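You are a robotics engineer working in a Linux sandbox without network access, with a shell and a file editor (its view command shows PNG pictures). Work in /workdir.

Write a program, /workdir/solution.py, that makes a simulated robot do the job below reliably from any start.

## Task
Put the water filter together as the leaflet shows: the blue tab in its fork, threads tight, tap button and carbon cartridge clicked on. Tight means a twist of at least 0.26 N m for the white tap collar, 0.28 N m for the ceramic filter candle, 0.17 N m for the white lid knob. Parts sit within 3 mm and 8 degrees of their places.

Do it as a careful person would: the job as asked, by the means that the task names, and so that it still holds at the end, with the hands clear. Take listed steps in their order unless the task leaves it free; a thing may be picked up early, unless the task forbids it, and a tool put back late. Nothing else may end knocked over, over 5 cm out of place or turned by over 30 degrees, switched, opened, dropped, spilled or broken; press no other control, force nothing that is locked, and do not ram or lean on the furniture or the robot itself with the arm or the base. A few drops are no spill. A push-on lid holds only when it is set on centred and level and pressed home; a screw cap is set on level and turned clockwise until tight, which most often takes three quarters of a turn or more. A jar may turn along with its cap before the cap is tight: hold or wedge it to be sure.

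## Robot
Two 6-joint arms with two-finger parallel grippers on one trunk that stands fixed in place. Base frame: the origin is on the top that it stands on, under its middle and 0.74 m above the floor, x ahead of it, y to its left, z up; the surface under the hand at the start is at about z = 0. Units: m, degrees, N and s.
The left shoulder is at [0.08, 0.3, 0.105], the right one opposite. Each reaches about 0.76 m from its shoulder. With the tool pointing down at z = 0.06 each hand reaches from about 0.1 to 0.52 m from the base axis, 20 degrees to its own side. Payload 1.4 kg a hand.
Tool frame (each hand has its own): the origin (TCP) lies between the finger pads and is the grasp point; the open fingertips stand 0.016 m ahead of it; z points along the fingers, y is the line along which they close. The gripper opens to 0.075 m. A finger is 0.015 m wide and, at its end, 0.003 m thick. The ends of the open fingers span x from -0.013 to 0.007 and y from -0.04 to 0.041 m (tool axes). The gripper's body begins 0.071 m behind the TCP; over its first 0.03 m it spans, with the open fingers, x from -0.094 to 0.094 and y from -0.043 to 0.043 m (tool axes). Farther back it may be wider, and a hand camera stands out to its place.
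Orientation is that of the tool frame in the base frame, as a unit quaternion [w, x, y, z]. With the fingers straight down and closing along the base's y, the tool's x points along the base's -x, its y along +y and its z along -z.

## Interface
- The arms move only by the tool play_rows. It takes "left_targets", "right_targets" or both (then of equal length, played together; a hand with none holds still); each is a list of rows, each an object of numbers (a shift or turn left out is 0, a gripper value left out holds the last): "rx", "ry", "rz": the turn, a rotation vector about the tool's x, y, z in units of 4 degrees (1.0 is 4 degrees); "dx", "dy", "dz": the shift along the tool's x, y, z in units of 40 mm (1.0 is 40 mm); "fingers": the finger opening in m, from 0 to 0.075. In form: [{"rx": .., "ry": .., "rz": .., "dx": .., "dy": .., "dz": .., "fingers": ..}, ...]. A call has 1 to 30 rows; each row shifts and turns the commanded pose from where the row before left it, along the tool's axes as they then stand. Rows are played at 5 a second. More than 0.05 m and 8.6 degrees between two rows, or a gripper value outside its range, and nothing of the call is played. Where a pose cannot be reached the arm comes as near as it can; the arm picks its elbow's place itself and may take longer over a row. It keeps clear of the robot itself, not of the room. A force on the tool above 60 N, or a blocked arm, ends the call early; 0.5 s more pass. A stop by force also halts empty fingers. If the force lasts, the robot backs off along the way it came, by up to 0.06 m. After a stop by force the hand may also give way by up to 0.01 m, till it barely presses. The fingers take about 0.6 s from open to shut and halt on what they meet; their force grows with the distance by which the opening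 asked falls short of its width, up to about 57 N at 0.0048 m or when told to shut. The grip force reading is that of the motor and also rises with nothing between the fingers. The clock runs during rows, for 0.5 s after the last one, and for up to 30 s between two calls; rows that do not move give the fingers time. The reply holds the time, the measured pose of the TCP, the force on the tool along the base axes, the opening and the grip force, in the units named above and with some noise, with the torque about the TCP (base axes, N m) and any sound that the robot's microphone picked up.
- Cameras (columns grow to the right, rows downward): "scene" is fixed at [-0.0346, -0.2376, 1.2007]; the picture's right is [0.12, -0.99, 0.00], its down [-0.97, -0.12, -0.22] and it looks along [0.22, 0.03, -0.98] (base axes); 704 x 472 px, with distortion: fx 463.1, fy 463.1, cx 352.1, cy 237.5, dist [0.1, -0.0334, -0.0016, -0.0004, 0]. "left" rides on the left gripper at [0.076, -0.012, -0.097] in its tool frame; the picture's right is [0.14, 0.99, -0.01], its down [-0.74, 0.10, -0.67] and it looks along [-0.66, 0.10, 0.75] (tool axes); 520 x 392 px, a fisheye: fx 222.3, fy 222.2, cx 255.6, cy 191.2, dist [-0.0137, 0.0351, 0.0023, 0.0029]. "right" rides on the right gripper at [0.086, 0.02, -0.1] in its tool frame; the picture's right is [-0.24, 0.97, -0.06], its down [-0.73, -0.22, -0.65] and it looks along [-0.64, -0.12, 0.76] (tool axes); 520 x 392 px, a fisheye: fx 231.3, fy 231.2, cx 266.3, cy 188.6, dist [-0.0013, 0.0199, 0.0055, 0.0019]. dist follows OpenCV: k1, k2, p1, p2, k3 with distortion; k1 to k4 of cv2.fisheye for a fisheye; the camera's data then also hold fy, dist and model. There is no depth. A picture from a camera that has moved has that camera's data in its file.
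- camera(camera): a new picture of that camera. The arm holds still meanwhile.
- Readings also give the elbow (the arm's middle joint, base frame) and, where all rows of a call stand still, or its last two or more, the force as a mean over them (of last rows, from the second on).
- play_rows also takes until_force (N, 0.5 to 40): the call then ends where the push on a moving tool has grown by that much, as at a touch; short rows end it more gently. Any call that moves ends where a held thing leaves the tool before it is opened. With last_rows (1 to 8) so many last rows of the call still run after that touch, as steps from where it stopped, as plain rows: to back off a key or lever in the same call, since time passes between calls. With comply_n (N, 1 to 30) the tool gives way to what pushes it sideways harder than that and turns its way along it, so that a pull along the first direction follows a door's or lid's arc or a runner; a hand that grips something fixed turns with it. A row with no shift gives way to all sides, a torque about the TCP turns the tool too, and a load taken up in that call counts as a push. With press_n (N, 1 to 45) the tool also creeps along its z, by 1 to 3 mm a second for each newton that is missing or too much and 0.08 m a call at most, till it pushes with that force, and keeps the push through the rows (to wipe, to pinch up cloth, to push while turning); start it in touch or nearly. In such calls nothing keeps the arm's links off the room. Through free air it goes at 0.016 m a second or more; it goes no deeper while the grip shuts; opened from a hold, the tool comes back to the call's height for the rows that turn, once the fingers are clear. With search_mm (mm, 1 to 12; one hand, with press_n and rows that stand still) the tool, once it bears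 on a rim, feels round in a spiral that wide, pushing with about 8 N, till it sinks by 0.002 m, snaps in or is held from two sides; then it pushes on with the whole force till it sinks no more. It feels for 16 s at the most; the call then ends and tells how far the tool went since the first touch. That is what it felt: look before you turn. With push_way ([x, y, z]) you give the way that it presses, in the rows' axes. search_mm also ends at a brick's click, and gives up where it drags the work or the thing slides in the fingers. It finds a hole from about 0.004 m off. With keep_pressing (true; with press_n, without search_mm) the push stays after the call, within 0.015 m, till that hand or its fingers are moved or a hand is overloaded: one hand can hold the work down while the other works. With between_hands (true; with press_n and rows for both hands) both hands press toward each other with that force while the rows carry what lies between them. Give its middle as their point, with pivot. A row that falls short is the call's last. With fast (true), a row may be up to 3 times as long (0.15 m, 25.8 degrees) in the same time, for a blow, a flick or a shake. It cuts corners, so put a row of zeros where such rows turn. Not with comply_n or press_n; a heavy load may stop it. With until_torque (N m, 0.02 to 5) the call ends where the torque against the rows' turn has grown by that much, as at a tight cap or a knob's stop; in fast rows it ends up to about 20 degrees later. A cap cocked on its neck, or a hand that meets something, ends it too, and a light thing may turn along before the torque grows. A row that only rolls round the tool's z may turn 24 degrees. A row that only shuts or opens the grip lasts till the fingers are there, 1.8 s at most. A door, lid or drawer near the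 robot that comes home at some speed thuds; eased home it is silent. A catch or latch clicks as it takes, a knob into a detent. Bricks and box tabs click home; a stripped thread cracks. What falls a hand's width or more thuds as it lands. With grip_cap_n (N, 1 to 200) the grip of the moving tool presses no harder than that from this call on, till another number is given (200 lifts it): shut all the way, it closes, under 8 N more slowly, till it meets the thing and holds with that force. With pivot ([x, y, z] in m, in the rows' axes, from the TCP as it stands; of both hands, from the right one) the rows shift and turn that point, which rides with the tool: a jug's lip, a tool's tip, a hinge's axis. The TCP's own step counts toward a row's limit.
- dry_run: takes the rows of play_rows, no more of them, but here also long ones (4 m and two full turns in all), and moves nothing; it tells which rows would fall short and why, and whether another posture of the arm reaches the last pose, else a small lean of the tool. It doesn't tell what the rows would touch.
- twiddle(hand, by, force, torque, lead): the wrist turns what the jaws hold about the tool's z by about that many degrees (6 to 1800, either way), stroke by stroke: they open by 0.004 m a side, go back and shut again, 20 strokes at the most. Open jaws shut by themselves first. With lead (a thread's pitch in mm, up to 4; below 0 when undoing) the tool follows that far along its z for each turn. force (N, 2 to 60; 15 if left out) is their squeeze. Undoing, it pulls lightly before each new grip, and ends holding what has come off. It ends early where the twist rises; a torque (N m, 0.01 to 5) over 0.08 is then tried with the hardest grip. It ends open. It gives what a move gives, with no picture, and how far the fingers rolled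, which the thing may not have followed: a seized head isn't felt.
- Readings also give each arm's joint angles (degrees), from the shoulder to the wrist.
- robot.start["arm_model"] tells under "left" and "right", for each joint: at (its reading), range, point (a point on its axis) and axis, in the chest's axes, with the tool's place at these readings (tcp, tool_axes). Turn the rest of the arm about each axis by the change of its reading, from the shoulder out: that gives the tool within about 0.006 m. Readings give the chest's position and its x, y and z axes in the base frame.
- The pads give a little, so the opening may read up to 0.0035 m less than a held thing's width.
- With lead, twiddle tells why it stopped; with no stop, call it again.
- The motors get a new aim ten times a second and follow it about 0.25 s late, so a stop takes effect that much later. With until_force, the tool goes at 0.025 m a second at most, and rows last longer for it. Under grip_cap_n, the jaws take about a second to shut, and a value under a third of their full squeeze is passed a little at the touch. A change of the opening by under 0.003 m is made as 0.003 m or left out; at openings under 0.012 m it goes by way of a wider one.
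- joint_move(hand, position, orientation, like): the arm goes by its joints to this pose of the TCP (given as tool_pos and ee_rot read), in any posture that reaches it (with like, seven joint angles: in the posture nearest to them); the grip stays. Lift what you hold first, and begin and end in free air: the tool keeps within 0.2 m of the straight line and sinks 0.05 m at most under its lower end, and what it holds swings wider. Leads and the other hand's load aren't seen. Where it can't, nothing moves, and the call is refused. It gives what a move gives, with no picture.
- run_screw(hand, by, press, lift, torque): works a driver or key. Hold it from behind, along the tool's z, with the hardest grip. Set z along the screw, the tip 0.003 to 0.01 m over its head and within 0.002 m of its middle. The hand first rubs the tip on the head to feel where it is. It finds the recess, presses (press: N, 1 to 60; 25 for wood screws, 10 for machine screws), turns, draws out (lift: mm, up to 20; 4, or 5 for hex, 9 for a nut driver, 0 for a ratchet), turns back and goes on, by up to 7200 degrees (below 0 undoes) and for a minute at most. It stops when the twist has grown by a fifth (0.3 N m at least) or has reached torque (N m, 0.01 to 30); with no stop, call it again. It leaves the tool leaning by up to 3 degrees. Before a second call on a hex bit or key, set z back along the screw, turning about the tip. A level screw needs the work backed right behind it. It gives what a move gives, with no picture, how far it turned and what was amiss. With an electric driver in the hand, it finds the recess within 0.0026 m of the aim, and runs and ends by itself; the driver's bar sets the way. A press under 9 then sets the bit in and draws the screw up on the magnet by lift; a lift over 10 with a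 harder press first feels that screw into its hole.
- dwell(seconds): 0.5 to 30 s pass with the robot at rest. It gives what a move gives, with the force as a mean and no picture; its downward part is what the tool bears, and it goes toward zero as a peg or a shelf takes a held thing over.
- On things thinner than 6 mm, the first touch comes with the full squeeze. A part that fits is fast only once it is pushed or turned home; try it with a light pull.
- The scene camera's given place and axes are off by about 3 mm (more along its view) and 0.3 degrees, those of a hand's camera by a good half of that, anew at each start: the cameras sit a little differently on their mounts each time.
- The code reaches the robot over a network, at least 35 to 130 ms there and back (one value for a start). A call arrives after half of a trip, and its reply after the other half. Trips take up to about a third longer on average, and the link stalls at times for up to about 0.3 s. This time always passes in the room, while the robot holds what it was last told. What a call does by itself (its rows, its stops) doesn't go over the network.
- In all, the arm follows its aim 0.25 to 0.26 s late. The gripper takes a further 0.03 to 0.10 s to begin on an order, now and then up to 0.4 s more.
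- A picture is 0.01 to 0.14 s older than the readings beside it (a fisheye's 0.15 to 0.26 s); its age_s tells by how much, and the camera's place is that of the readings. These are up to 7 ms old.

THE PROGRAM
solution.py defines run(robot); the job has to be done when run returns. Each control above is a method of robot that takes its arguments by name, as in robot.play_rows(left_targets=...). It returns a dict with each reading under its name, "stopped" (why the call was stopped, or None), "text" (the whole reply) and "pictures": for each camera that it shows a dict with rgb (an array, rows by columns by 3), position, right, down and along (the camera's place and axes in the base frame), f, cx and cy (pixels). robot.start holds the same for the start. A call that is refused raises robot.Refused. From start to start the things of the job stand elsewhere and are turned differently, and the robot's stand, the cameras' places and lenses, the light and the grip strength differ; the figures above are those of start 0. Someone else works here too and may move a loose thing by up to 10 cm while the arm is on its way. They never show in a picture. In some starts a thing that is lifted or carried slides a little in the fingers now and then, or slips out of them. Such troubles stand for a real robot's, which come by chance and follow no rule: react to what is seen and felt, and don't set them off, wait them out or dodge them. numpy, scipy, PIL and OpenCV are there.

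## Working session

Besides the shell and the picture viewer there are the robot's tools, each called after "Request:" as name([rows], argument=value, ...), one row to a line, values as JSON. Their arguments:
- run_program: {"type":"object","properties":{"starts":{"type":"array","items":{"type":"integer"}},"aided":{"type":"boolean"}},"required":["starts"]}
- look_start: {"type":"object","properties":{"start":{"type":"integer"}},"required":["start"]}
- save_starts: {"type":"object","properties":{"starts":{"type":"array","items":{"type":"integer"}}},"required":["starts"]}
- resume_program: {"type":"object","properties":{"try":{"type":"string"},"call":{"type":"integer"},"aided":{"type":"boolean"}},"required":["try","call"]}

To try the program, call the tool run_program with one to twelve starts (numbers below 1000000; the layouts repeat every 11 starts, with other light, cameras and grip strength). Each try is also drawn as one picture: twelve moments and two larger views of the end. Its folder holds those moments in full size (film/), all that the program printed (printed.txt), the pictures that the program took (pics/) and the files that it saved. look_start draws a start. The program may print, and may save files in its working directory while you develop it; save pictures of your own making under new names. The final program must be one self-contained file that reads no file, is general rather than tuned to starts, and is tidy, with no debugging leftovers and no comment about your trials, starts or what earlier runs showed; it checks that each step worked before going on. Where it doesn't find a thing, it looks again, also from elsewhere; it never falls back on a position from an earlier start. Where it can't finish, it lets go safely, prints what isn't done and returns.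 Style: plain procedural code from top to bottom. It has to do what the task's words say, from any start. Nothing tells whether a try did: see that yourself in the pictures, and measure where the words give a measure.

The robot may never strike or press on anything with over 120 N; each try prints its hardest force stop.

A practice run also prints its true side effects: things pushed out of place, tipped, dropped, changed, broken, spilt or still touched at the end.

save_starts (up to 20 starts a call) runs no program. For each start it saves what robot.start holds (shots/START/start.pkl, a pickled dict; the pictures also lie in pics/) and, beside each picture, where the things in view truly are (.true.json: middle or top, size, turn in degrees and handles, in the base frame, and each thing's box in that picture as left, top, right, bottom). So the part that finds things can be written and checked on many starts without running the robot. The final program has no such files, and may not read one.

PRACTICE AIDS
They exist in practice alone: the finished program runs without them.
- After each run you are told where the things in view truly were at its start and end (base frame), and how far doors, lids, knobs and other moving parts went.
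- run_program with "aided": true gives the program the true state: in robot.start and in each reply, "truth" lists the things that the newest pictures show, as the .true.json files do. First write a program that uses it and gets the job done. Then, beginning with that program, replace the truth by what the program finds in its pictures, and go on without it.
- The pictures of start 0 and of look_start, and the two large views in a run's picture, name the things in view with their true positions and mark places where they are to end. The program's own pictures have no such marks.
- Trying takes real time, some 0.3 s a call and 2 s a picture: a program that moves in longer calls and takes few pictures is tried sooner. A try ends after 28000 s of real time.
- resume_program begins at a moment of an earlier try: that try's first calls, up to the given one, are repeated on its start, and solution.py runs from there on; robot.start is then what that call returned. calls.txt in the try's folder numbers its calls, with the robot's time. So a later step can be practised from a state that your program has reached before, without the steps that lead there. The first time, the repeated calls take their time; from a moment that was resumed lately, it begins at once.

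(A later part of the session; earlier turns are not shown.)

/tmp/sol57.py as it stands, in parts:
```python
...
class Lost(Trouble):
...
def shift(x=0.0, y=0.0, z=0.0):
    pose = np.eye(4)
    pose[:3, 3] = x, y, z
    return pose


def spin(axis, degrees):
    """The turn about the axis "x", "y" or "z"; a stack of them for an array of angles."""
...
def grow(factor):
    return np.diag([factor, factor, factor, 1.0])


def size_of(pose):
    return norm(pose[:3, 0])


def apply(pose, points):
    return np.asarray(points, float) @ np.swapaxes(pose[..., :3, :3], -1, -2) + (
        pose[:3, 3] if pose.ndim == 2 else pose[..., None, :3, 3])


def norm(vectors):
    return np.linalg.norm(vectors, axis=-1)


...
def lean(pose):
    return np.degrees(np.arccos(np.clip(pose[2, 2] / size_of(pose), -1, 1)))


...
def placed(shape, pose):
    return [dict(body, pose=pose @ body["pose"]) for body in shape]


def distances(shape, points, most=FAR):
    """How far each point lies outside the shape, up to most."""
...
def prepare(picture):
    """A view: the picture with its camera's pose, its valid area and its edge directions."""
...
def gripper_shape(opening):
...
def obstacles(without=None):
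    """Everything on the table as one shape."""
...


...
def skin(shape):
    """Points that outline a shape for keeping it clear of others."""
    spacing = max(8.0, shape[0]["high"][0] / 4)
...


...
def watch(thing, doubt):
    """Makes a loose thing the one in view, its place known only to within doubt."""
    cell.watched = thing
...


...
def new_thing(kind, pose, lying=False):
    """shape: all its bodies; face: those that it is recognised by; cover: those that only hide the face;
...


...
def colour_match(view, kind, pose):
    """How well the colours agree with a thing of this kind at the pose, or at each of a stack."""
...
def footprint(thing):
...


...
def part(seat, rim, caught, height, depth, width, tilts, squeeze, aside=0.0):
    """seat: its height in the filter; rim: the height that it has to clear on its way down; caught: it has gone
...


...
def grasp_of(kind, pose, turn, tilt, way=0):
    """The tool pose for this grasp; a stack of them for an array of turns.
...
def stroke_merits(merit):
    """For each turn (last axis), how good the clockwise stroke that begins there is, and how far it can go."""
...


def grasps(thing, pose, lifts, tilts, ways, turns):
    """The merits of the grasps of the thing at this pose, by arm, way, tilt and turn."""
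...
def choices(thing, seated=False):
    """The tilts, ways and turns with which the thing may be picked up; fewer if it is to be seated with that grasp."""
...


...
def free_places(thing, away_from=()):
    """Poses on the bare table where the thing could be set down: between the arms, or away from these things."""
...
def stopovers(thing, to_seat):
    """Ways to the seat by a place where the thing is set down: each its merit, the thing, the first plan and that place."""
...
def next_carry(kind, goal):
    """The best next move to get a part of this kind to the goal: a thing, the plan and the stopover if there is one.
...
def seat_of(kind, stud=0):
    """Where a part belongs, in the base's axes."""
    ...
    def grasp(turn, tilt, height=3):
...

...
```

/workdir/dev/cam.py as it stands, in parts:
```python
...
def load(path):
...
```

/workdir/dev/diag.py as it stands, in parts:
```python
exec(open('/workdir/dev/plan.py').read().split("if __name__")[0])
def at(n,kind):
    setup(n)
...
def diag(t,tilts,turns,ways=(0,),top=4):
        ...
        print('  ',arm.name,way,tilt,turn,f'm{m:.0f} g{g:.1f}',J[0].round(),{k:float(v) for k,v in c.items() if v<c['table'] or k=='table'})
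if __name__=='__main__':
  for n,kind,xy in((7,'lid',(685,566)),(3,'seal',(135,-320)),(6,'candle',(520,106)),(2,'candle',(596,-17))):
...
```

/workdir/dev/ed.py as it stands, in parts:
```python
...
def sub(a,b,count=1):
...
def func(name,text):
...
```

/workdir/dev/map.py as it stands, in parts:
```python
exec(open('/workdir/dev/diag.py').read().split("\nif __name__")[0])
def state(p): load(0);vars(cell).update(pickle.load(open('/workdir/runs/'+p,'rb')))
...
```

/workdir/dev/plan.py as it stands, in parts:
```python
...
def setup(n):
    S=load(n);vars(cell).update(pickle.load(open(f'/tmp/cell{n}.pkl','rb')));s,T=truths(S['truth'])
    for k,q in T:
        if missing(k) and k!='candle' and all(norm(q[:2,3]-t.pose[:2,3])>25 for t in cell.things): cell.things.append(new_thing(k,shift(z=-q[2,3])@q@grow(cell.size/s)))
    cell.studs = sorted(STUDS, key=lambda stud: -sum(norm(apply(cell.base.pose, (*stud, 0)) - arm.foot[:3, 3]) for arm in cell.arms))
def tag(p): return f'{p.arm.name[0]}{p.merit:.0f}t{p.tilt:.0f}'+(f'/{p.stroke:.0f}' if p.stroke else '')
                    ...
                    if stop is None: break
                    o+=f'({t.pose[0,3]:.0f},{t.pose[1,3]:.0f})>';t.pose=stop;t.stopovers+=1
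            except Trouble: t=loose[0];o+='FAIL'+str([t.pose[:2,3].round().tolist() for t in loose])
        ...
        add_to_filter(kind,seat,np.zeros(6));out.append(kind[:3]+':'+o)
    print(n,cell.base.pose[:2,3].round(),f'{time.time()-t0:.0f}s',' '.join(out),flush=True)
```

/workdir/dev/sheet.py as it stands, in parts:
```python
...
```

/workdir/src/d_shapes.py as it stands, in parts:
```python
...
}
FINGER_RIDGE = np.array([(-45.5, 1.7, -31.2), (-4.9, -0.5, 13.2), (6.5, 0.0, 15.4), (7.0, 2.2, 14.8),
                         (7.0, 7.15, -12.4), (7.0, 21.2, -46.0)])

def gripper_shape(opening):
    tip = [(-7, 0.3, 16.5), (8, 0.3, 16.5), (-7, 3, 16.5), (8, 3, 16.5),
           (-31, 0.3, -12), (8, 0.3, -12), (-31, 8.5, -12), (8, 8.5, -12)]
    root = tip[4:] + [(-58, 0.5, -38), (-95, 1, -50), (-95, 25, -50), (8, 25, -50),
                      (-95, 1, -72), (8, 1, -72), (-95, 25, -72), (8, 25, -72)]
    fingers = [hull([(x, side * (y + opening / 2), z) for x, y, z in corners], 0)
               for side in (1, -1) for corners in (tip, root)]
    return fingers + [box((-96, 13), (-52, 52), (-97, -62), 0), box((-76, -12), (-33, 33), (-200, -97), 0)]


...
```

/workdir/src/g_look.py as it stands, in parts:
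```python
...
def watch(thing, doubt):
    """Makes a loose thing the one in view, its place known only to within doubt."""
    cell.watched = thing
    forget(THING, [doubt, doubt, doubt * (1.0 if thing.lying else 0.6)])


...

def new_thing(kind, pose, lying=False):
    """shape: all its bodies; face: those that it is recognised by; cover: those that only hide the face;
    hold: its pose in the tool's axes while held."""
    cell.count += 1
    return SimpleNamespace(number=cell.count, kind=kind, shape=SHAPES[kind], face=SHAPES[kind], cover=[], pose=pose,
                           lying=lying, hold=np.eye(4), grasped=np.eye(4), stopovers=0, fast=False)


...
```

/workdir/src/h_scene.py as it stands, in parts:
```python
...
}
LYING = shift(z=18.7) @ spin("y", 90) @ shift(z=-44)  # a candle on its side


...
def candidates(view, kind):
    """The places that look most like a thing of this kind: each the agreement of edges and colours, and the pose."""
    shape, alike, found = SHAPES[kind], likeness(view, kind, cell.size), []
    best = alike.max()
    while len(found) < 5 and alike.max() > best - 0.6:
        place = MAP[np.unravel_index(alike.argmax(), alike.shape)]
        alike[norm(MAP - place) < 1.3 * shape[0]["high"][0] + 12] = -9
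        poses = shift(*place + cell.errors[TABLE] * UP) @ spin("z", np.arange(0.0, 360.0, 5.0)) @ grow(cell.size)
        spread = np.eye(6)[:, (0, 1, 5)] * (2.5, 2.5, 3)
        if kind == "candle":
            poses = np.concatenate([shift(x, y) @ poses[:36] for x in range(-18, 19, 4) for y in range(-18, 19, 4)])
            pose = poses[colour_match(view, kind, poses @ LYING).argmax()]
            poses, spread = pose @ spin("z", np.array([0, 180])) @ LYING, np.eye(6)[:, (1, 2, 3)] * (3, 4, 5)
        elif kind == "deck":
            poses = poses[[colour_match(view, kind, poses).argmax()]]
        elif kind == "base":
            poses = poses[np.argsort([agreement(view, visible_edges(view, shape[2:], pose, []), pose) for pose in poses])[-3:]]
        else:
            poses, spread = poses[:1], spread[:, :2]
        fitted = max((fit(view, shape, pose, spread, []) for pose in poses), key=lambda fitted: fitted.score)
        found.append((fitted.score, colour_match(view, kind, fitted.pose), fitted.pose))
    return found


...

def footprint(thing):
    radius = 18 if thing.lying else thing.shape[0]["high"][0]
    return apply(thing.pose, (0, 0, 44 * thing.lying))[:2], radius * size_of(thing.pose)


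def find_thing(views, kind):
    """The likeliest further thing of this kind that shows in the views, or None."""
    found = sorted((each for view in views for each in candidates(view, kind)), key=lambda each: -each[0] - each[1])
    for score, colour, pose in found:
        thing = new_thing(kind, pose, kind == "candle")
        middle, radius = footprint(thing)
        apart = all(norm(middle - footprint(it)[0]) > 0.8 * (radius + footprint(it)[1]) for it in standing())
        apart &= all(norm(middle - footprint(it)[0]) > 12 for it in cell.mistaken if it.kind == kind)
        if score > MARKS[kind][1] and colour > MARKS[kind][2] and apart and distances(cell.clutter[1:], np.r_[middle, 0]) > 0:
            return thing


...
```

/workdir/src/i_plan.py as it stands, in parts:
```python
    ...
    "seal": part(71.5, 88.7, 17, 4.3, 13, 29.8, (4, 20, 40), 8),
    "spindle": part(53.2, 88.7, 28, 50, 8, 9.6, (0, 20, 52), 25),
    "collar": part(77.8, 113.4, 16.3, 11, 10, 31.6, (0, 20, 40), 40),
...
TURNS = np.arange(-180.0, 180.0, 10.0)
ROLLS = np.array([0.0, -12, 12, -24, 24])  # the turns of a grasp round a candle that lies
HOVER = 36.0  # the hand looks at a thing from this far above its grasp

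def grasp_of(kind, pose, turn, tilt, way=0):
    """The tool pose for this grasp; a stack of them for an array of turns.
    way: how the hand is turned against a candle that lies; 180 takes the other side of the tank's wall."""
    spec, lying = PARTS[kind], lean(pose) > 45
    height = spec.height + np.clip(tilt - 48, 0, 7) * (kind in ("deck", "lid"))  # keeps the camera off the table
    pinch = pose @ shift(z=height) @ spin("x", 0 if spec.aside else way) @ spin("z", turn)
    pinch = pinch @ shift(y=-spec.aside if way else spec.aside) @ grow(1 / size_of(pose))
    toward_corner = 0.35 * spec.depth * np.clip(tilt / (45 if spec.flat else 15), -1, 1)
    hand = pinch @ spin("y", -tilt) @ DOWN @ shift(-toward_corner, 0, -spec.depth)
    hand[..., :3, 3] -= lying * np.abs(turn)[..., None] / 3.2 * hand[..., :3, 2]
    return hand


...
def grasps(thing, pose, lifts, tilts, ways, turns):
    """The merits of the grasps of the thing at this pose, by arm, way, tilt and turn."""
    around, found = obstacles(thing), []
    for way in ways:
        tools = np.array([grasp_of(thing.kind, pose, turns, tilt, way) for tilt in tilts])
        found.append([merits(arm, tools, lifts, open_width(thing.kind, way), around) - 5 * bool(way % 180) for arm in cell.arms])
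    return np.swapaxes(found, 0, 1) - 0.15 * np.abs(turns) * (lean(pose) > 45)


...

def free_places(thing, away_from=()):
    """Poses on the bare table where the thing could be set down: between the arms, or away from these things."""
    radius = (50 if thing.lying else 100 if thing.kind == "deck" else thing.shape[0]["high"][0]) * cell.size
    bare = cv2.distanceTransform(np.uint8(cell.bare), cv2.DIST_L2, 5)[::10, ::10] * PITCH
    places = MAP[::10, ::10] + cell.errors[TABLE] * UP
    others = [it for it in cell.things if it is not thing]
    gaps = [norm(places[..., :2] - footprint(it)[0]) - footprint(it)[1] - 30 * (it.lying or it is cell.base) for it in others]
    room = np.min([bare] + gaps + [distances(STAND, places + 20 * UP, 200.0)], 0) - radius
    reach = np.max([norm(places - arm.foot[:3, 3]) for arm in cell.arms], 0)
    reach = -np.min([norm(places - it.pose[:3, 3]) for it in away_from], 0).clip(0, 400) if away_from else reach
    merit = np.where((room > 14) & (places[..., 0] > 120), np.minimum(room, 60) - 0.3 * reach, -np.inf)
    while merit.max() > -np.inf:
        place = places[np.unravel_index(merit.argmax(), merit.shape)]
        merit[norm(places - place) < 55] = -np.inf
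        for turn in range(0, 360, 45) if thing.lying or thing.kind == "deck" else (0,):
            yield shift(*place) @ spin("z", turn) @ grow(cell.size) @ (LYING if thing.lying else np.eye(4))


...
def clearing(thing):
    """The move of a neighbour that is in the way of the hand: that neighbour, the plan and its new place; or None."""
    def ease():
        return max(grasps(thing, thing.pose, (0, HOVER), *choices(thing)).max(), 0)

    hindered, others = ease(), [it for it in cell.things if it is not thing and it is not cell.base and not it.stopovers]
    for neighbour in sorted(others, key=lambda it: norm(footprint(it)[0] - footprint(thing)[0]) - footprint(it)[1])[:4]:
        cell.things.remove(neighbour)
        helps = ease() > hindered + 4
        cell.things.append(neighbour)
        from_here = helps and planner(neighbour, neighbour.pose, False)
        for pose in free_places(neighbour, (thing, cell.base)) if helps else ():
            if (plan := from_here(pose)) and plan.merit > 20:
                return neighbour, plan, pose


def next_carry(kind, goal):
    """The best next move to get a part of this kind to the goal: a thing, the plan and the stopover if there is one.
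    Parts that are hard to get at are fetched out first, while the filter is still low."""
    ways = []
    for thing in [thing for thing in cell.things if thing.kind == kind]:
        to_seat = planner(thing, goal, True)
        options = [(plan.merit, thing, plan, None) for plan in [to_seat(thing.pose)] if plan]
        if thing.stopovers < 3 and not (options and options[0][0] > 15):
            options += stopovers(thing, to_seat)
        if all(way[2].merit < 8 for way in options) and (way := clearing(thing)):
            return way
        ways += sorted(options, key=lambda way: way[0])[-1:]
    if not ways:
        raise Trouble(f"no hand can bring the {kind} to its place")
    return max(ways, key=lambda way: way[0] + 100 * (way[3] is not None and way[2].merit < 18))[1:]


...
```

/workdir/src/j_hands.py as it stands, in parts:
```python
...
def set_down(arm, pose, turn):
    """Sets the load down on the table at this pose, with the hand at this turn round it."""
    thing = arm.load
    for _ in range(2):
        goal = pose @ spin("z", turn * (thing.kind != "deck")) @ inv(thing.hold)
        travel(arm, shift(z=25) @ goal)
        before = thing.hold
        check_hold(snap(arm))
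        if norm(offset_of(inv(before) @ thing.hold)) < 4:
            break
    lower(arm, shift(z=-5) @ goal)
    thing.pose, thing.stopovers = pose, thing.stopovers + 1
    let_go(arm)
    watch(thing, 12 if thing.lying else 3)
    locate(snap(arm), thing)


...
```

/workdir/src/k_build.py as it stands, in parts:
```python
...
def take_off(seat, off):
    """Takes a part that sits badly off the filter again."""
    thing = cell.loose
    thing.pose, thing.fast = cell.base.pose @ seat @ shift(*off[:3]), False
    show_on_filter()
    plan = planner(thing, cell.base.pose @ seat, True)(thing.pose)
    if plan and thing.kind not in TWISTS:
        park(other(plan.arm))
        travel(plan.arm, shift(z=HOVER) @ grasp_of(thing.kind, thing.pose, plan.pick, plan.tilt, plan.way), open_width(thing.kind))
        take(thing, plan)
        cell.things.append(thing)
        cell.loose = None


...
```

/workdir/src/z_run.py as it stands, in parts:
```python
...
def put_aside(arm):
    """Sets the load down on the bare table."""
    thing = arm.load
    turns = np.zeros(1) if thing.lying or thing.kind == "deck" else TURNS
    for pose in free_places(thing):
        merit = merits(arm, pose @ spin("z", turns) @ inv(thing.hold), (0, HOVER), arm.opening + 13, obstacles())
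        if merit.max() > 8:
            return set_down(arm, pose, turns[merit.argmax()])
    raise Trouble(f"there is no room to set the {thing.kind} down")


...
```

View /tmp/v.jpg

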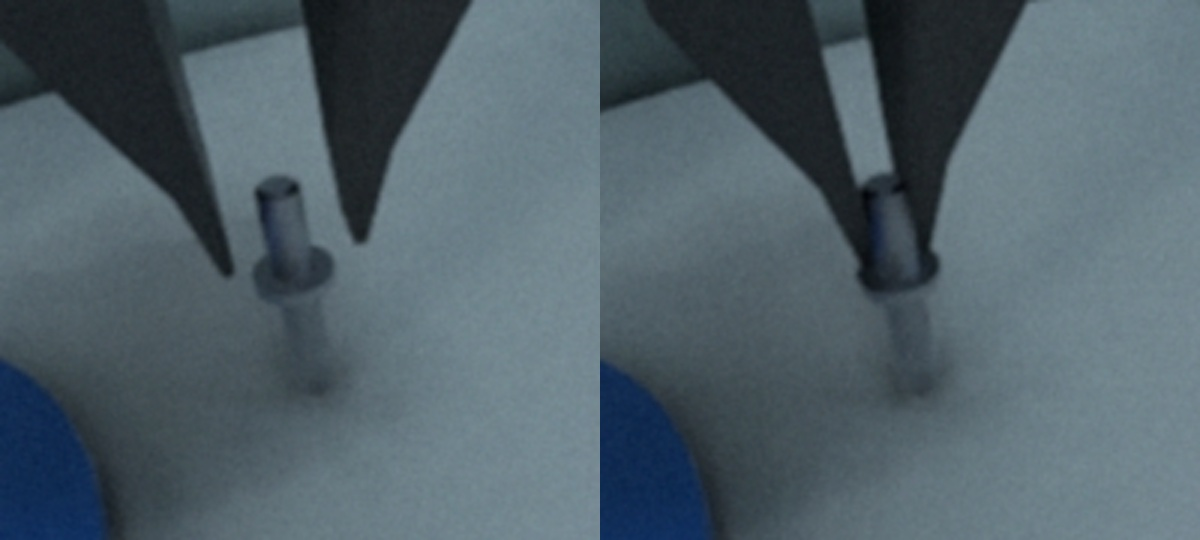

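Request:
resume_program(try="057_start3", call=96)

```text
start 3: the program ran to its end; ended at 197 s after 2 calls; force stops 0; side effects: none; picture: runs/059_start3/film.png
truly, at the start (base frame, m): filter base middle [0.414, -0.049, 0.06], turned -75.0 degrees; red tap seal middle [0.135, -0.32, 0.001], turned -10.0 degrees; tap spindle middle [0.463, -0.379, 0.028], turned 150.0 degrees; mineral stone cartridge middle [0.149, 0.201, 0.018], turned -159.0 degrees; candle deck middle [0.583, 0.403, 0.02], turned -77.0 degrees; black rubber washer middle [0.337, 0.147, 0.001], turned 64.0 degrees; blue mesh sleeve middle [0.384, 0.47, 0.032], turned 106.0 degrees; blue mesh sleeve middle [0.331, 0.42, 0.032], turned 93.0 degrees; black rubber washer middle [0.308, -0.311, 0.001], turned 119.0 degrees; blue mesh sleeve middle [0.092, -0.127, 0.032], turned -43.0 degrees; clear upper tank middle [0.473, 0.207, 0.054], turned -116.0 degrees; blue filter lid middle [0.447, -0.239, 0.021], turned 84.0 degrees; white tap collar middle [0.253, 0.299, 0.008], turned -9.0 degrees; blue tap button middle [0.156, 0.35, 0.007], turned -50.0 degrees; black carbon cartridge middle [0.391, 0.362, 0.013], turned -98.0 degrees; ceramic filter candle middle [0.332, -0.173, 0.017], turned -96.0 degrees
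truly, at the end (base frame, m): filter base middle [0.414, -0.049, 0.06], turned -75.0 degrees; red tap seal middle [0.373, -0.113, 0.001], turned 128.0 degrees; tap spindle middle [0.425, -0.377, 0.007], turned 107.0 degrees; mineral stone cartridge middle [0.149, 0.201, 0.018], turned -159.0 degrees; candle deck middle [0.583, 0.403, 0.02], turned -77.0 degrees; black rubber washer middle [0.337, 0.147, 0.001], turned 64.0 degrees; blue mesh sleeve middle [0.384, 0.47, 0.032], turned 106.0 degrees; blue mesh sleeve middle [0.331, 0.42, 0.032], turned 93.0 degrees; black rubber washer middle [0.308, -0.311, 0.001], turned 119.0 degrees; blue mesh sleeve middle [0.092, -0.127, 0.032], turned -43.0 degrees; clear upper tank middle [0.473, 0.207, 0.054], turned -116.0 degrees; blue filter lid middle [0.447, -0.239, 0.021], turned 84.0 degrees; white tap collar middle [0.253, 0.299, 0.008], turned -9.0 degrees; blue tap button middle [0.156, 0.35, 0.007], turned -50.0 degrees; black carbon cartridge middle [0.391, 0.362, 0.013], turned -98.0 degrees; ceramic filter candle middle [0.33, -0.173, 0.017], turned 174.0 degrees
194.5
196.9 [0.465, -0.3795, 0.0532] 0.0
```

```bash
cd /workdir && cat dev/lib.py | head -30; cat > /tmp/c4.py <<'E'
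exec(open('/workdir/dev/map.py').read())
import json
state('057_start3/s5.pkl');arm=cell.arms[1]
def pic(p):
    j=json.load(open(p+'.json'));j['rgb']=cv2.imread(p+'.png')[:,:,::-1].copy();return j
for n,o in(('119',25.9),('121',8.8)):
    v=prepare(pic(f'runs/058_start3/pics/{n}_right'));v.pose=arm.mount
    nominal=inv(grasp_of('spindle',grow(0.95),0,20))@grow(0.95)
    f=fit(v,SHAPES['spindle'],nominal,[4,2,3,2,2,0.01],gripper_shape(o))
    print(f.score,apply(nominal,[(0,0,40),(0,0,50),(0,0,60)]).round(1).tolist(),apply(f.pose,[(0,0,40),(0,0,50),(0,0,60)]).round(1).tolist())
E
python3 /tmp/c4.py; grep -h "grip .* spindle" -A1 runs/05[4-7]*/log.txt | cut -c1-150
```

```text
import sys,glob,pickle,json,time,os
for f in sorted(glob.glob('/workdir/src/[a-y]_*.py')): exec(compile(open(f).read(),f,'exec'))
np.set_printoptions(precision=2,suppress=True,linewidth=170)
sys.path.insert(0,'/workdir/dev')
from sheet import sheet,bright
def crop(v,items,size=380,margin=10,whole=False):
    px=[project(v,P,e[0],e[1])[0] for P,e in items];al=np.concatenate(px);al=al[sample(v.valid,al[None])[0]>0] if len(al) else al
    if len(al)<3 or whole: al=np.array([[0,0],v.valid.shape[::-1]])
    c=(al.max(0)+al.min(0))/2;r=(al.max(0)-al.min(0)).max()/2+margin;z=size/2/r
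    M=np.array([[-z,0,z*c[0]+size/2],[0,-z,z*c[1]+size/2]]) if v.model=='fisheye' else np.array([[z,0,-z*c[0]+size/2],[0,z,-z*c[1]+size/2]])
    im=cv2.warpAffine(np.clip(v.rgb*190,0,255).astype(np.uint8),M,(size,size),flags=cv2.INTER_CUBIC)
    for p,col in zip(px,[(255,0,0),(0,255,0),(255,255,0),(0,255,255)]*9):
        for u in p@M[:,:2].T+M[:,2]: cv2.circle(im,tuple(np.round(u*8).astype(int).tolist()),8,col,-1,cv2.LINE_AA,3)
    return im
0.5995201994544912 [[6.0, 0.0, 16.9], [2.8, 0.0, 8.0], [-0.4, 0.0, -0.9]] [[6.4, 0.9, 15.9], [3.0, 1.0, 7.0], [-0.3, 1.0, -1.9]]
0.530277302734345 [[6.0, 0.0, 16.9], [2.8, 0.0, 8.0], [-0.4, 0.0, -0.9]] [[6.1, -0.3, 16.2], [2.8, -0.3, 7.3], [-0.5, -0.3, -1.6]]
[91|173] grip right spindle 0 -> None F[-0.1 -0.1 -0. ] T[0.02, -0.01, -0.02] o8.6 z59.5
[94|178] check_hold view -> fit(0.67 v0.4) slid [-0.3 -0.1 -0.2 -0.2  0.4 -0. ]
--
[77|149] grip right spindle 0 -> None F[-0.1 -0.3 -0. ] T[0.01, 0.03, -0.03] o8.8 z53.0
[80|152] check_hold view -> fit(0.52 v0.6) slid [-0.3 -0.4 -0.4 -0.3 -0.1  0. ]
--
[129|243] grip left spindle 0 -> None F[ 0.2 -0.2 -0. ] T[0.05, 0.01, 0.0] o7.6 z52.7
[132|247] check_hold view -> fit(0.73 v0.7) slid [-0.4 -0.2 -0.6 -0.3  0.1 -0. ]
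--
[524|999] grip left spindle 0 -> None F[-0.5 -0.7  0.1] T[-0.02, 0.0, 0.0] o8.3 z52.0
[527|1004] check_hold view -> fit(0.69 v1.7) slid [ 0.3  0.4  1.7  0.2  0.7 -0. ]
--
[92|185] grip right spindle 0 -> None F[-0.1 -0.2 -0.4] T[0.01, 0.03, 0.0] o8.6 z60.1
[95|190] check_hold view -> fit(0.64 v1.3) slid [-1.  -0.3 -1.3 -0.3  0.4 -0. ]
--
[94|188] grip left spindle 0 -> None F[ 0.1 -0.3  0. ] T[-0.01, 0.02, 0.0] o7.8 z53.1
[97|192] check_hold view -> fit(0.71 v0.7) slid [-0.1 -0.   0.5 -0.1  0.6 -0. ]
--
[87|177] grip left spindle 0 -> None F[-0.1 -0.2  0.3] T[0.01, 0.0, 0.01] o8.2 z52.2
[90|182] check_hold view -> fit(0.73 v1.6) slid [ 0.5  0.2  1.6  0.1  0.4 -0. ]
```

```bash
cd /workdir && grep -A2 "^def " src/a_geom.py | grep -v "^--" | cut -c1-150; sed -n 1,22p src/a_geom.py; sed -n '/^def lathe/,/^def outline/p' src/b_bodies.py | cut -c1-170;  sed -n '/^def hidden/,$p' src/b_bodies.py; sed -n '/^def prepare/,/^def visible_edges/p' src/c_vision.py | head -32
```

```text
def shift(x=0.0, y=0.0, z=0.0):
    pose = np.eye(4)
    pose[:3, 3] = x, y, z
def spin(axis, degrees):
    """The turn about the axis "x", "y" or "z"; a stack of them for an array of angles."""
    i, j = {"x": (1, 2), "y": (2, 0), "z": (0, 1)}[axis]
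def nudge(offset):
    """The pose with this shift (first three values) and rotation vector (last three)."""
    pose = shift(*offset[:3])
def offset_of(pose):
    return np.r_[pose[:3, 3], Rotation.from_matrix(pose[:3, :3]).as_rotvec(degrees=True)]

def grow(factor):
    return np.diag([factor, factor, factor, 1.0])

def size_of(pose):
    return norm(pose[:3, 0])

def apply(pose, points):
    return np.asarray(points, float) @ np.swapaxes(pose[..., :3, :3], -1, -2) + (
        pose[:3, 3] if pose.ndim == 2 else pose[..., None, :3, 3])
def norm(vectors):
    return np.linalg.norm(vectors, axis=-1)

def wrap(degrees):
    return (degrees + 180.0) % 360.0 - 180.0

def bearing(vector):
    return np.degrees(np.arctan2(vector[..., 1], vector[..., 0]))

def lean(pose):
    return np.degrees(np.arccos(np.clip(pose[2, 2] / size_of(pose), -1, 1)))

def slopes_of(function, values):
    """The derivatives of the function by each of the values, along the last axis."""
    here = function(values)
"""Puts the water filter together in the leaflet's order. Lengths are in mm, angles in degrees."""
import re
from contextlib import suppress
from types import SimpleNamespace

import cv2
import numpy as np
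from numpy.linalg import inv
from scipy import ndimage
from scipy.spatial import ConvexHull
from scipy.spatial.transform import Rotation
from scipy.special import expit

UP = np.array([0.0, 0.0, 1.0])
cell = SimpleNamespace()  # the robot, its arms, the things on the table and what is known of them


class Trouble(Exception):
    """A step did not work out."""


class Lost(Trouble):
def lathe(profile, x=0.0, y=0.0, clear=False):
    """A body of revolution. profile: its corners, clockwise from the top; each a radius, a height, and the
    weight of that edge where it shows as a crease and not as a contour."""
    corners = np.array(profile, float)
    (radius, top), bottom = corners[:, :2].max(0), corners[:, 1].min()
    grid = np.zeros((int((top - bottom + 2 * FAR) * 5) + 2, int((radius + FAR) * 5) + 2), np.uint8)
    cv2.fillPoly(grid, [np.round((corners[:, :2] + (0, FAR - bottom)) * 5).astype(np.int32)], 1)
    outside, within = (cv2.distanceTransform(mask, cv2.DIST_L2, 5) for mask in (1 - grid, grid))
    return {"corners": corners, "grid": (outside - np.maximum(within - 1, 0)) / 5, "pose": shift(x, y), "clear": clear,
            "low": np.array([-radius, -radius, bottom]), "high": np.array([radius, radius, top]),
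            "points": np.concatenate([circle(r, z, 20) for r, z, _ in corners])}


def post(x, y, radius, top, bottom=0.0):
    return lathe([(0, top, 0), (radius, top, 1), (radius, bottom, 1), (0, bottom, 0)], x, y)


def hull(corners, weight=1.0):
    """A convex body with these corners; its sharp edges count with this weight."""
    corners = np.array(corners, float)
    body = ConvexHull(corners)
    lines = [corners[np.delete(face, k)] for i, face in enumerate(body.simplices)
             for k, j in enumerate(body.neighbors[i])
             if j > i and weight and body.equations[i, :3] @ body.equations[j, :3] < 0.9]
    return {"planes": np.unique(body.equations.round(5), axis=0), "lines": lines, "weight": weight, "points": corners,
            "pose": np.eye(4), "clear": False, "low": corners.min(0), "high": corners.max(0)}


def box(xs, ys, zs, weight=1.0):
    return hull([(x, y, z) for x in xs for y in ys for z in zs], weight)


def heap(area, height, slope=0.0):
    """A body of this height that covers an area of the table's map, and leans away from the robot by this slope."""
    pose = np.eye(4)
    pose[0, 2] = slope
    return {"map": cv2.distanceTransform(np.uint8(~area), cv2.DIST_L2, 5) * PITCH, "pose": pose, "clear": True,
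            "low": MAP[0, 0] - 20 * UP, "high": MAP[-1, -1] + height * UP}


def placed(shape, pose):
    return [dict(body, pose=pose @ body["pose"]) for body in shape]


def distances(shape, points, most=FAR):
    """How far each point lies outside the shape, up to most."""
    flat = points.reshape(-1, 3)
    nearest = np.full(len(flat), most)
    for body in shape:
        size = size_of(body["pose"])
        middle = apply(body["pose"], (body["low"] + body["high"]) / 2)
        near = np.flatnonzero(np.abs(flat[:, 1] - middle[1]) < size * norm(body["high"] - body["low"]) / 2 + most)
        local = apply(inv(body["pose"]), flat[near])
        within = np.all((local > body["low"] - most) & (local < body["high"] + most), -1)
        near, local = near[within], local[within]
        if "planes" in body:
            found = (local @ body["planes"][:, :3].T + body["planes"][:, 3]).max(1)
        elif "map" in body:
            cells = ((local[:, :2] - body["low"][:2]) / PITCH + 0.5).astype(int).clip(0, np.array(body["map"].shape) - 1)
            found = np.maximum(body["map"][cells[:, 0], cells[:, 1]], local[:, 2] - body["high"][2])
        else:
            column = np.minimum(np.hypot(local[:, 0], local[:, 1]), body["high"][0] + FAR) * 5 + 0.5
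            found = body["grid"][((local[:, 2] - body["low"][2] + FAR) * 5 + 0.5).astype(int), column.astype(int)]
        found = np.maximum(found, 0.4 * found + 5) if body.get("guarded") else found  # the robot itself keeps off it
        nearest[near] = np.minimum(nearest[near], found * size)
    return nearest.reshape(points.shape[:-1])


def body_outline(body, eye, spacing):
    """Pieces of a body's edges and flanks as seen from eye: each its points, directions and weight."""
    lines = [(a, b, body["weight"]) for a, b in body.get("lines", [])]
    corners = body.get("corners", np.zeros((0, 3)))
    facing = np.arctan2(eye[1], eye[0])
    for (r0, z0, _), (r, z, weight), (r2, z2, _) in zip(np.roll(corners, 1, 0), corners, np.roll(corners, -1, 0)):
        if r > 0:
            out = apply(spin("z", np.degrees(facing)), circle(1, 0, int(np.clip(2 * np.pi * r / spacing, 10, 120))))
            before, after = ((out @ eye - r) * fall + (eye[2] - z) * run for fall, run in ((z0 - z, r - r0), (z - z2, r2 - r)))
            weights = np.where(before * after < 0, 1.0, weight)
            yield (r * out + z * UP)[weights > 0], np.cross(UP, out)[weights > 0], weights[weights > 0]
        if z - z2 > 0.5 and max(r, r2) > 0:
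            cosine = (r + (r2 - r) * (eye[2] - z) / (z2 - z)) / max(np.hypot(*eye[:2]), 1e-6)
            for a in (facing + np.arccos(cosine) * side for side in (1, -1) if abs(cosine) < 1):
                out = np.array([np.cos(a), np.sin(a), 0.0])
                lines.append((r * out + z * UP, r2 * out + z2 * UP, 1.0))
    for a, b, weight in lines:
        count = int(norm(b - a) / spacing + 0.3)
        yield (a + (np.arange(count)[:, None] + 0.5) / max(count, 1) * (b - a),
               np.tile((b - a) / norm(b - a), (count, 1)), weight)


def outline(shape, eye, pitch):
def hidden(screen, points, eye, length=330):
    """Which points the screen, a shape, hides from eye."""
    length = min(norm(points - eye).max(initial=0) - 25, length)
    steps = np.r_[0.7, 1.3, np.arange(2.0, 30.0, 1.4), np.arange(30.0, length, 3.0)]
    rays = (eye - points) / norm(eye - points)[:, None]
    along = points[:, None] + rays[:, None] * steps[:, None]
    return (distances([body for body in screen if not body["clear"]], along, 0.0) < -0.15).any(1)
def prepare(picture):
    """A view: the picture with its camera's pose, its valid area and its edge directions."""
    view = SimpleNamespace(**{key: picture[key] for key in ("f", "fy", "cx", "cy", "dist", "model")})
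    view.pose = camera_pose(picture)
    rgb = picture["rgb"].astype(np.float32)
    view.valid = np.ones(rgb.shape[:2], np.uint8)
    if view.model == "fisheye":
        v, u = np.indices(view.valid.shape)
        radius = np.hypot(u - view.cx, v - view.cy)
        lit = cv2.blur(rgb.max(2), (3, 3)) > 25
        view.valid = (radius < np.percentile(radius[lit], 99.9) - 5).astype(np.uint8)
    view.valid[:3] = view.valid[-3:] = view.valid[:, :3] = view.valid[:, -3:] = 0
    view.rgb = rgb / np.percentile(rgb[view.valid > 0], 85, axis=0).astype(np.float32)
    grey = view.rgb.mean(2, keepdims=True)
    view.image = np.concatenate([grey, view.rgb - grey], 2)
    view.noise = max(float(np.sqrt(np.percentile(gradients(view.image)[0][view.valid > 0], 35))), 0.002)
    view.field = edge_field(view.image, view.valid, view.noise)
    return view


def visible_edges(view, shape, pose, screen):
```

```bash
cd /workdir && cat > /tmp/e4.py <<'E'
exec(open('/workdir/dev/ed.py').read())
sub('''def slopes_of(function, values):''','''def lies(pose):
    return 45 < lean(pose) < 135


def slopes_of(function, values):''')
sub('''FINGER_RIDGE = ''','''# The angles by which a loose part may lean when at rest; the first is the usual one.
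LEANS = {"spindle": (0, 82.6, 102), "candle": (90, 0), "sleeve": (0, 90), "knob": (0, 73, 90, 180),
         **dict.fromkeys(("collar", "button", "mineral", "carbon"), (0, 90, 180))}
FINGER_RIDGE = ''')
sub('''def gripper_shape(opening):''','''def resting(kind, place, turn, angle):
    """The pose of a part that rests on the place, turned and leaning by these angles."""
    body = SHAPES[kind][0]
    leaning = spin("y", angle) @ shift(z=-body["high"][2] / 2)
    return shift(*place) @ spin("z", turn) @ grow(cell.size) @ shift(z=-apply(leaning, body["points"])[:, 2].min()) @ leaning


def place_of(kind, pose):
    """The place on which a part with this pose rests."""
    body = SHAPES[kind][0]
    return np.r_[apply(pose, body["high"] * UP / 2)[:2], apply(pose, body["points"])[:, 2].min()]


def gripper_shape(opening):''')
sub('''LYING = shift(z=18.7) @ spin("y", 90) @ shift(z=-44)  # a candle on its side
''','')
sub('''            pose = poses[colour_match(view, kind, poses @ LYING).argmax()]
            poses, spread = pose @ spin("z", np.array([0, 180])) @ LYING, np.eye(6)[:, (1, 2, 3)] * (3, 4, 5)
''','''            pose = poses[colour_match(view, kind, poses).argmax()]
            poses, spread = (pose, turned_round(kind, pose) @ shift(z=5)), np.eye(6)[:, (1, 2, 3)] * (3, 4, 5)
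''')
sub('''shift(*place + cell.errors[TABLE] * UP) @ spin("z", np.arange(0.0, 360.0, 5.0)) @ grow(cell.size)''',
'''resting(kind, place + cell.errors[TABLE] * UP, np.arange(0.0, 360.0, 5.0), 90 * (kind == "candle"))''')
sub('''def gripper_shape(opening):''','''def turned_round(kind, pose):
    place = place_of(kind, pose)
    return shift(*place) @ spin("z", 180) @ shift(*-place) @ pose


def gripper_shape(opening):''')
func('footprint','''def footprint(thing):
    return place_of(thing.kind, thing.pose)[:2], thing.shape[0]["high"][0] * size_of(thing.pose)
''')
sub('new_thing(kind, pose, kind == "candle")','new_thing(kind, pose)')
sub('def new_thing(kind, pose, lying=False):','def new_thing(kind, pose):')
sub('lying=lying, hold=np.eye(4),','hold=np.eye(4),')
sub('doubt * (1.0 if thing.lying else 0.6)','doubt * (1.0 if lies(thing.pose) else 0.6)')
sub('watch(thing, 12 if thing.lying else 3)','watch(thing, 12 if lies(pose) else 3)')
sub('"spindle": part(53.2, 88.7, 28, 50, 8, 9.6,','"spindle": part(53.2, 88.7, 28, 52, 10.5, 9.6,')
func('grasp_of','''def grasp_of(kind, pose, turn, tilt, way=0):
    """The tool pose for this grasp; a stack of them for an array of turns.
    way: how the hand is turned against a part that does not stand; 180 takes the other side of a wall."""
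    spec = PARTS[kind]
    height = spec.height + np.clip(tilt - 48, 0, 7) * (kind in ("deck", "lid"))  # keeps the camera off the table
    pinch = pose @ shift(z=height) @ spin("x", 0 if spec.aside else way) @ spin("z", turn)
    pinch = pinch @ shift(y=-spec.aside if way else spec.aside) @ grow(1 / size_of(pose))
    toward_corner = -2 if kind == "spindle" else 0.35 * spec.depth * np.clip(tilt / (45 if spec.flat else 15), -1, 1)
    hand = pinch @ spin("y", -tilt) @ DOWN @ shift(-toward_corner, 0, -spec.depth)
    hand[..., :3, 3] -= lies(pose) * np.abs(turn)[..., None] * (16 - spec.depth) / 38 * hand[..., :3, 2]
    return hand
''')
sub("# the turns of a grasp round a candle that lies","# the turns of a grasp round a part that lies")
sub("np.abs(turns) * (lean(pose) > 45)","np.abs(turns) * lies(pose)")
func('choices','''def choices(kind, pose, seated=False):
    """The tilts, ways and turns with which a part may be picked up; fewer if it is to be seated with that grasp."""
    spec, stands = PARTS[kind], lean(pose) < 45
    if stands:
        return spec.tilts if seated else np.r_[-40.0:48:4, 48:65:2], (0, 180) if spec.aside else (0,), TURNS
    if seated:
        return np.arange(max(spec.tilts[0], 46), 87, 4), (0,), ROLLS
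    return np.r_[40.0:58:3, 58:125:6, 128:141:3], (0, 180, 24, -24, 156, 204)[:6 if lies(pose) else 2], ROLLS if lies(pose) else TURNS
''')
func('planner','''def pick_lifts(kind, pose):
    """The heights above its grasp at which the hand has to be clear; the fingertips may touch what the part rests on."""
    return 6 * (place_of(kind, pose)[2] > cell.errors[TABLE] + 6), HOVER


def planner(thing, pick, put, seated):
    """A function that gives the best plan to carry the thing with one grasp from the pose pick to the pose put.
    With seated, put is the thing's seat and the function takes another pose like pick; else one like put."""
    spec, (tilts, ways, pick_turns) = PARTS[thing.kind], choices(thing.kind, pick, seated)
    put_turns, ways = (ROLLS[:1], ways) if lies(put) else (TURNS, ways[:2])
    top = (spec.rim - spec.seat) * cell.size + 14
    lifts = (top, top + 10) if thing.kind == "seal" else (3, top / 2, top)  # the seal is let go on top of the neck
    at_known = (grasps(thing, put, lifts, tilts, ways, put_turns) if seated
                else grasps(thing, pick, pick_lifts(thing.kind, pick), tilts, ways, pick_turns))
    at_known, strokes = stroke_merits(at_known) if seated and thing.kind in TWISTS else (at_known, None)
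    able = at_known > -np.inf
    some = np.ix_((0, 1), able.any((0, 2, 3)), able.any((0, 1, 3)))
    ways, tilts, at_known = np.array(ways)[some[1].ravel()], tilts[some[2].ravel()], at_known[some]

    def plan(pose):
        at_pose = grasps(thing, pose, pick_lifts(thing.kind, pose), tilts, ways, pick_turns if seated else put_turns)
        picks, puts = (at_pose, at_known) if seated else (at_known, at_pose)
        picks, puts = picks[..., :, None], puts[..., None, :]
        merit = np.minimum(picks, puts) + 0.2 * picks + 0.5 * puts - 0.12 * np.abs(tilts - spec.tilt)[:, None, None].clip(0, 40)
        if thing.kind == "deck":
            merit = np.where(np.eye(len(TURNS), dtype=bool), merit, -np.inf)
        arm, way, tilt, i, j = np.unravel_index(merit.argmax(), merit.shape)
        if merit.max() > -np.inf:
            return SimpleNamespace(arm=cell.arms[arm], way=ways[way], tilt=tilts[tilt], pick=pick_turns[i], put=put_turns[j],
                                   stroke=strokes is not None and strokes[some][arm, way, tilt, j], merit=merit.max())

    return plan if able.any() else lambda pose: None
''')
func('free_places','''def free_places(thing, angle=None, away_from=()):
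    """Poses on the bare table where the thing could be set down, leaning by the angle or as it does now:
    between the arms, or away from these things."""
    if angle is None:
        angle = min(LEANS.get(thing.kind, (0,)), key=lambda angle: abs(angle - lean(thing.pose)))
    radius, _, height = thing.shape[0]["high"]
    radius = (np.hypot(radius, height / 2) if angle % 180 else 100 if thing.kind == "deck" else radius) * cell.size
    bare = cv2.distanceTransform(np.uint8(cell.bare), cv2.DIST_L2, 5)[::10, ::10] * PITCH
    places = MAP[::10, ::10] + cell.errors[TABLE] * UP
    others = [it for it in cell.things if it is not thing]
    gaps = [norm(places[..., :2] - footprint(it)[0]) - footprint(it)[1] - 30 * (lies(it.pose) or it is cell.base) for it in others]
    room = np.min([bare] + gaps + [distances(STAND, places + 20 * UP, 200.0)], 0) - radius
    reach = np.max([norm(places - arm.foot[:3, 3]) for arm in cell.arms], 0)
    reach = -np.min([norm(places - it.pose[:3, 3]) for it in away_from], 0).clip(0, 400) if away_from else reach
    merit = np.where((room > 14) & (places[..., 0] > 120), np.minimum(room, 60) - 0.3 * reach, -np.inf)
    while merit.max() > -np.inf:
        place = places[np.unravel_index(merit.argmax(), merit.shape)]
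        merit[norm(places - place) < 55] = -np.inf
        for turn in range(0, 360, 45) if angle % 180 or thing.kind == "deck" else (0,):
            yield resting(thing.kind, place, turn, angle)
''')
func('stopovers','''def stopovers(thing, goal, angle):
    """Ways to the goal by a place where the thing is set down, leaning by the angle or as it does now:
    each its merit, the thing, the first plan and that place. For a part on its head, the first plan is enough."""
    best = -np.inf
    for count, pose in enumerate(free_places(thing, angle)):
        if not count:
            from_here, to_goal = planner(thing, thing.pose, pose, False), planner(thing, pose, goal, True)
        first = from_here(pose)
        second = first and (to_goal(pose) or lean(thing.pose) > 135 and SimpleNamespace(merit=0))
        if second:
            merit = 0.6 * min(first.merit, second.merit) + 0.2 * (first.merit + second.merit) - 8
            best = max(best, merit)
            yield merit, thing, first, pose
        if count > 200 or best + count / 6 > 20:
            break
''')
sub('''        return max(grasps(thing, thing.pose, (0, HOVER), *choices(thing)).max(), 0)''','''        return max(grasps(thing, thing.pose, pick_lifts(thing.kind, thing.pose), *choices(thing.kind, thing.pose)).max(), 0)''')
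sub("planner(neighbour, neighbour.pose, False)","planner(neighbour, neighbour.pose, neighbour.pose, False)")
sub("free_places(neighbour, (thing, cell.base))","free_places(neighbour, None, (thing, cell.base))")
sub('''        to_seat = planner(thing, goal, True)
        options = [(plan.merit, thing, plan, None) for plan in [to_seat(thing.pose)] if plan]
        if thing.stopovers < 3 and not (options and options[0][0] > 15):
            options += stopovers(thing, to_seat)
''','''        plan = lean(thing.pose) < 135 and planner(thing, thing.pose, goal, True)(thing.pose)
        options = [(plan.merit, thing, plan, None)] if plan else []
        if thing.stopovers < 4 and not (plan and plan.merit > 15):
            stand_up = lies(thing.pose) and kind not in ("spindle", "candle")
            for angle in (90,) if lean(thing.pose) > 135 else (None, 0) if stand_up else (None,):
                options += stopovers(thing, goal, angle)
''')
sub("planner(thing, cell.base.pose @ seat, True)(thing.pose)","planner(thing, thing.pose, cell.base.pose @ seat, True)(thing.pose)")
sub('''np.zeros(1) if thing.lying or thing.kind == "deck" else TURNS''','''np.zeros(1) if lies(thing.pose) or thing.kind == "deck" else TURNS''')
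E
python3 /tmp/e4.py; grep -n "lying\|LYING" src/*.py | cut -c1-140; sed -i "s/    cell.studs = sorted/    [vars(t).setdefault('cover',[]) for t in cell.things];cell.studs = sorted/" dev/plan.py; (timeout 900 python3 dev/plan.py 0 2 3 > /tmp/pl1.txt 2>&1 &) ; cat > dev/mc.py <<'E'
# Monte Carlo: a part in a given rest at random places; can it be fetched?
exec(open('/workdir/dev/diag.py').read().split("\nif __name__")[0])
def pose_at(t,angle,rng,touch):
    others=obstacles(t)
    while True:
        place=np.array([rng.uniform(100,520),rng.uniform(-450,450),cell.errors[TABLE]]);turn=rng.uniform(0,360)
        def gap(p): return distances([dict(b,guarded=False) for b in others],apply(resting(t.kind,p,turn,angle),skin(t.shape))).min()
        if gap(place)<8 or not cell.bare[tuple(((place[:2]-MAP[0,0,:2])/PITCH).astype(int))]: continue
        if not touch: return resting(t.kind,place,turn,angle)
        d=np.array([-np.sin(np.radians(turn)),np.cos(np.radians(turn)),0])
        for k in range(50):
            place=place+2*d
            if gap(place)<2.5: return resting(t.kind,place,turn,angle)
if __name__=='__main__':
  touch=int(sys.argv[1]);N=int(sys.argv[2])
  for spec in sys.argv[3:]:
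    kind,angle=spec.split(':');out=[];t0=time.time()
    for i in range(N):
        rng=np.random.default_rng(i);at(i%11,kind);same=[t for t in cell.things if t.kind==kind];t=same[0]
        t.pose=pose_at(t,float(angle),rng,touch);xy=footprint(t)[0]
        for x in same[1:]: cell.things.remove(x)
        o=''
        try:
            for _ in range(6):
                it,p,stop=next_carry(kind,cell.base.pose@seat_of(kind,0));o+=(it.kind[:3]+'.' if it is not t else '')+tag(p)
                if stop is None: break
                o+=f'>{lean(stop):.0f}>';it.pose=stop;it.stopovers+=1
        except Trouble:
            G={'clut':cell.clutter,'stand':STAND,**{x.kind:placed(x.shape,x.pose) for x in cell.things if x is not t}}
            o+=f'FAIL{i}'+str(xy.round().astype(int).tolist()).replace(' ','')+min(G,key=lambda k:distances(G[k],apply(t.pose,skin(t.shape)),200.).min())
        out.append(o)
    print(spec,f'{time.time()-t0:.0f}s',' '.join(out),flush=True)
E
timeout 560 python3 dev/mc.py 0 5 spindle:82.6 collar:90 knob:73 sleeve:90 button:180 mineral:90 carbon:180; cat /tmp/pl1.txt
```

```text
spindle:82.6 4s l22t76>83>l29t46 l22t78 r24t78 r17t54 r17t78
collar:90 25s l22t76>90>r28t62/120 l26t88>90>r26t58/100 r18t74/80 l20t112>90>r20t58/110 l28t76>90>l24t54/100
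knob:73 28s l28t106>73>r29t66/100 l29t78/110 r29t70/110 l20t100>73>l30t74/110 r24t86/110
sleeve:90 18s r28t58>0>r28t40 l26t94>90>r30t58 r31t50 r28t76>90>r25t78 l23t134>90>r30t62
button:180 11s l13t140>90>l29t86 FAIL1[315,405]carbon l10t140>90>r27t70 l14t49>90>l28t74 FAIL4[134,97]base
mineral:90 25s l21t76>90>l28t46 l29t94>90>r27t46 r27t94>90>l26t50 r26t134>0>r34t16 l28t82>90>l23t54
carbon:180 7s l20t46>90>l25t46 l19t46>90>l19t54 l21t46>90>l22t58 l17t46>90>l21t54 r14t43>90>r21t54
0 [ 433. -184.] 6s sea:r33t20 spi:r34t20 col:r29t40/100+rt40/120 but:l23t40 min:r27t32 car:r34t16 dec:r34t28 was:r21t24 was:r20t24 was:r20t24 can:r31t62/110+rt56/110 can:r29t112(306,-462)>l27t74/80+rt56/110 can:none+rt60/110 sle:r28t40 sle:r33t48 sle:r33t40 tan:r34t56 lid:l35t40(434,296)>r34t40 kno:r23t48/60+rt60/90
2 [391.  64.] 17s sea:r30t32 spi:l34t20 col:l25t-20(96,417)>l26t40/120+lt40/120 but:l32t20 min:l33t16 car:l34t12 dec:r33t28 was:l20t24 was:l20t24 was:r20t24 can:r10t112(596,-17)>l32t66/120+rt64/120 can:r22t66/50+lt52/110 can:r25t86/100+lt52/110 sle:r32t52 sle:l34t44 sle:r33t44 tan:l34t56 lid:l35t40 kno:l29t-8(163,377)>l28t48/80+lt60/100
3 [439. -33.] 44s sea:r23t-36(142,-316)>r32t20 spi:r35t20 col:l21t40/80+rt40/120 but:l30t-8(159,354)>l34t20 min:r33t24 car:l32t24 dec:l33t32 was:r20t28 was:l20t24 was:r18t24 can:r29t62/110+rt60/110 can:r20t66/90+rt56/110 can:r22t86/60+rt64/120 sle:r22t48 sle:l34t44 sle:l33t52 tan:r34t56 lid:r34t44 kno:l16t52/30+rt60/100
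```

```bash
cd /workdir && (timeout 3000 python3 dev/mc.py 1 22 candle:90 seal:0 washer:0 spindle:82.6 > /tmp/mc1.txt 2>&1 &); python3 - <<'E'
import pickle,glob,collections,numpy as np
from types import SimpleNamespace
S=collections.defaultdict(list)
for r in glob.glob('/workdir/runs/05[4-7]_*/fits.pkl'):
    for f in pickle.load(open(r,'rb')):
        if f['who']=='locate' and f['shape'][0]['id'][0]!='base' and f['found'].pose[2,3]<40: S[f['shape'][0]['id'][0]].append(f['found'].score)
for k,v in S.items(): print(k,len(v),np.percentile(v,[0,5,20,50,90]).round(2))
E
```

```text
seal 24 [0.89 0.89 0.92 0.94 0.95]
spindle 18 [0.16 0.21 0.38 0.62 0.74]
collar 20 [0.53 0.63 0.7  0.79 0.98]
button 13 [0.82 0.82 0.84 0.89 0.94]
mineral 16 [0.62 0.63 0.7  0.73 0.82]
carbon 12 [0.47 0.47 0.54 0.61 0.72]
deck 566 [0.11 0.36 0.45 0.57 0.68]
washer 25 [0.63 0.71 0.74 0.82 0.85]
candle 47 [0.06 0.45 0.52 0.66 0.8 ]
sleeve 28 [0.65 0.69 0.76 0.82 0.88]
tank 5 [0.56 0.57 0.59 0.63 0.68]
lid 76 [0.49 0.54 0.61 0.69 0.83]
knob 5 [0.53 0.54 0.58 0.6  0.7 ]
```

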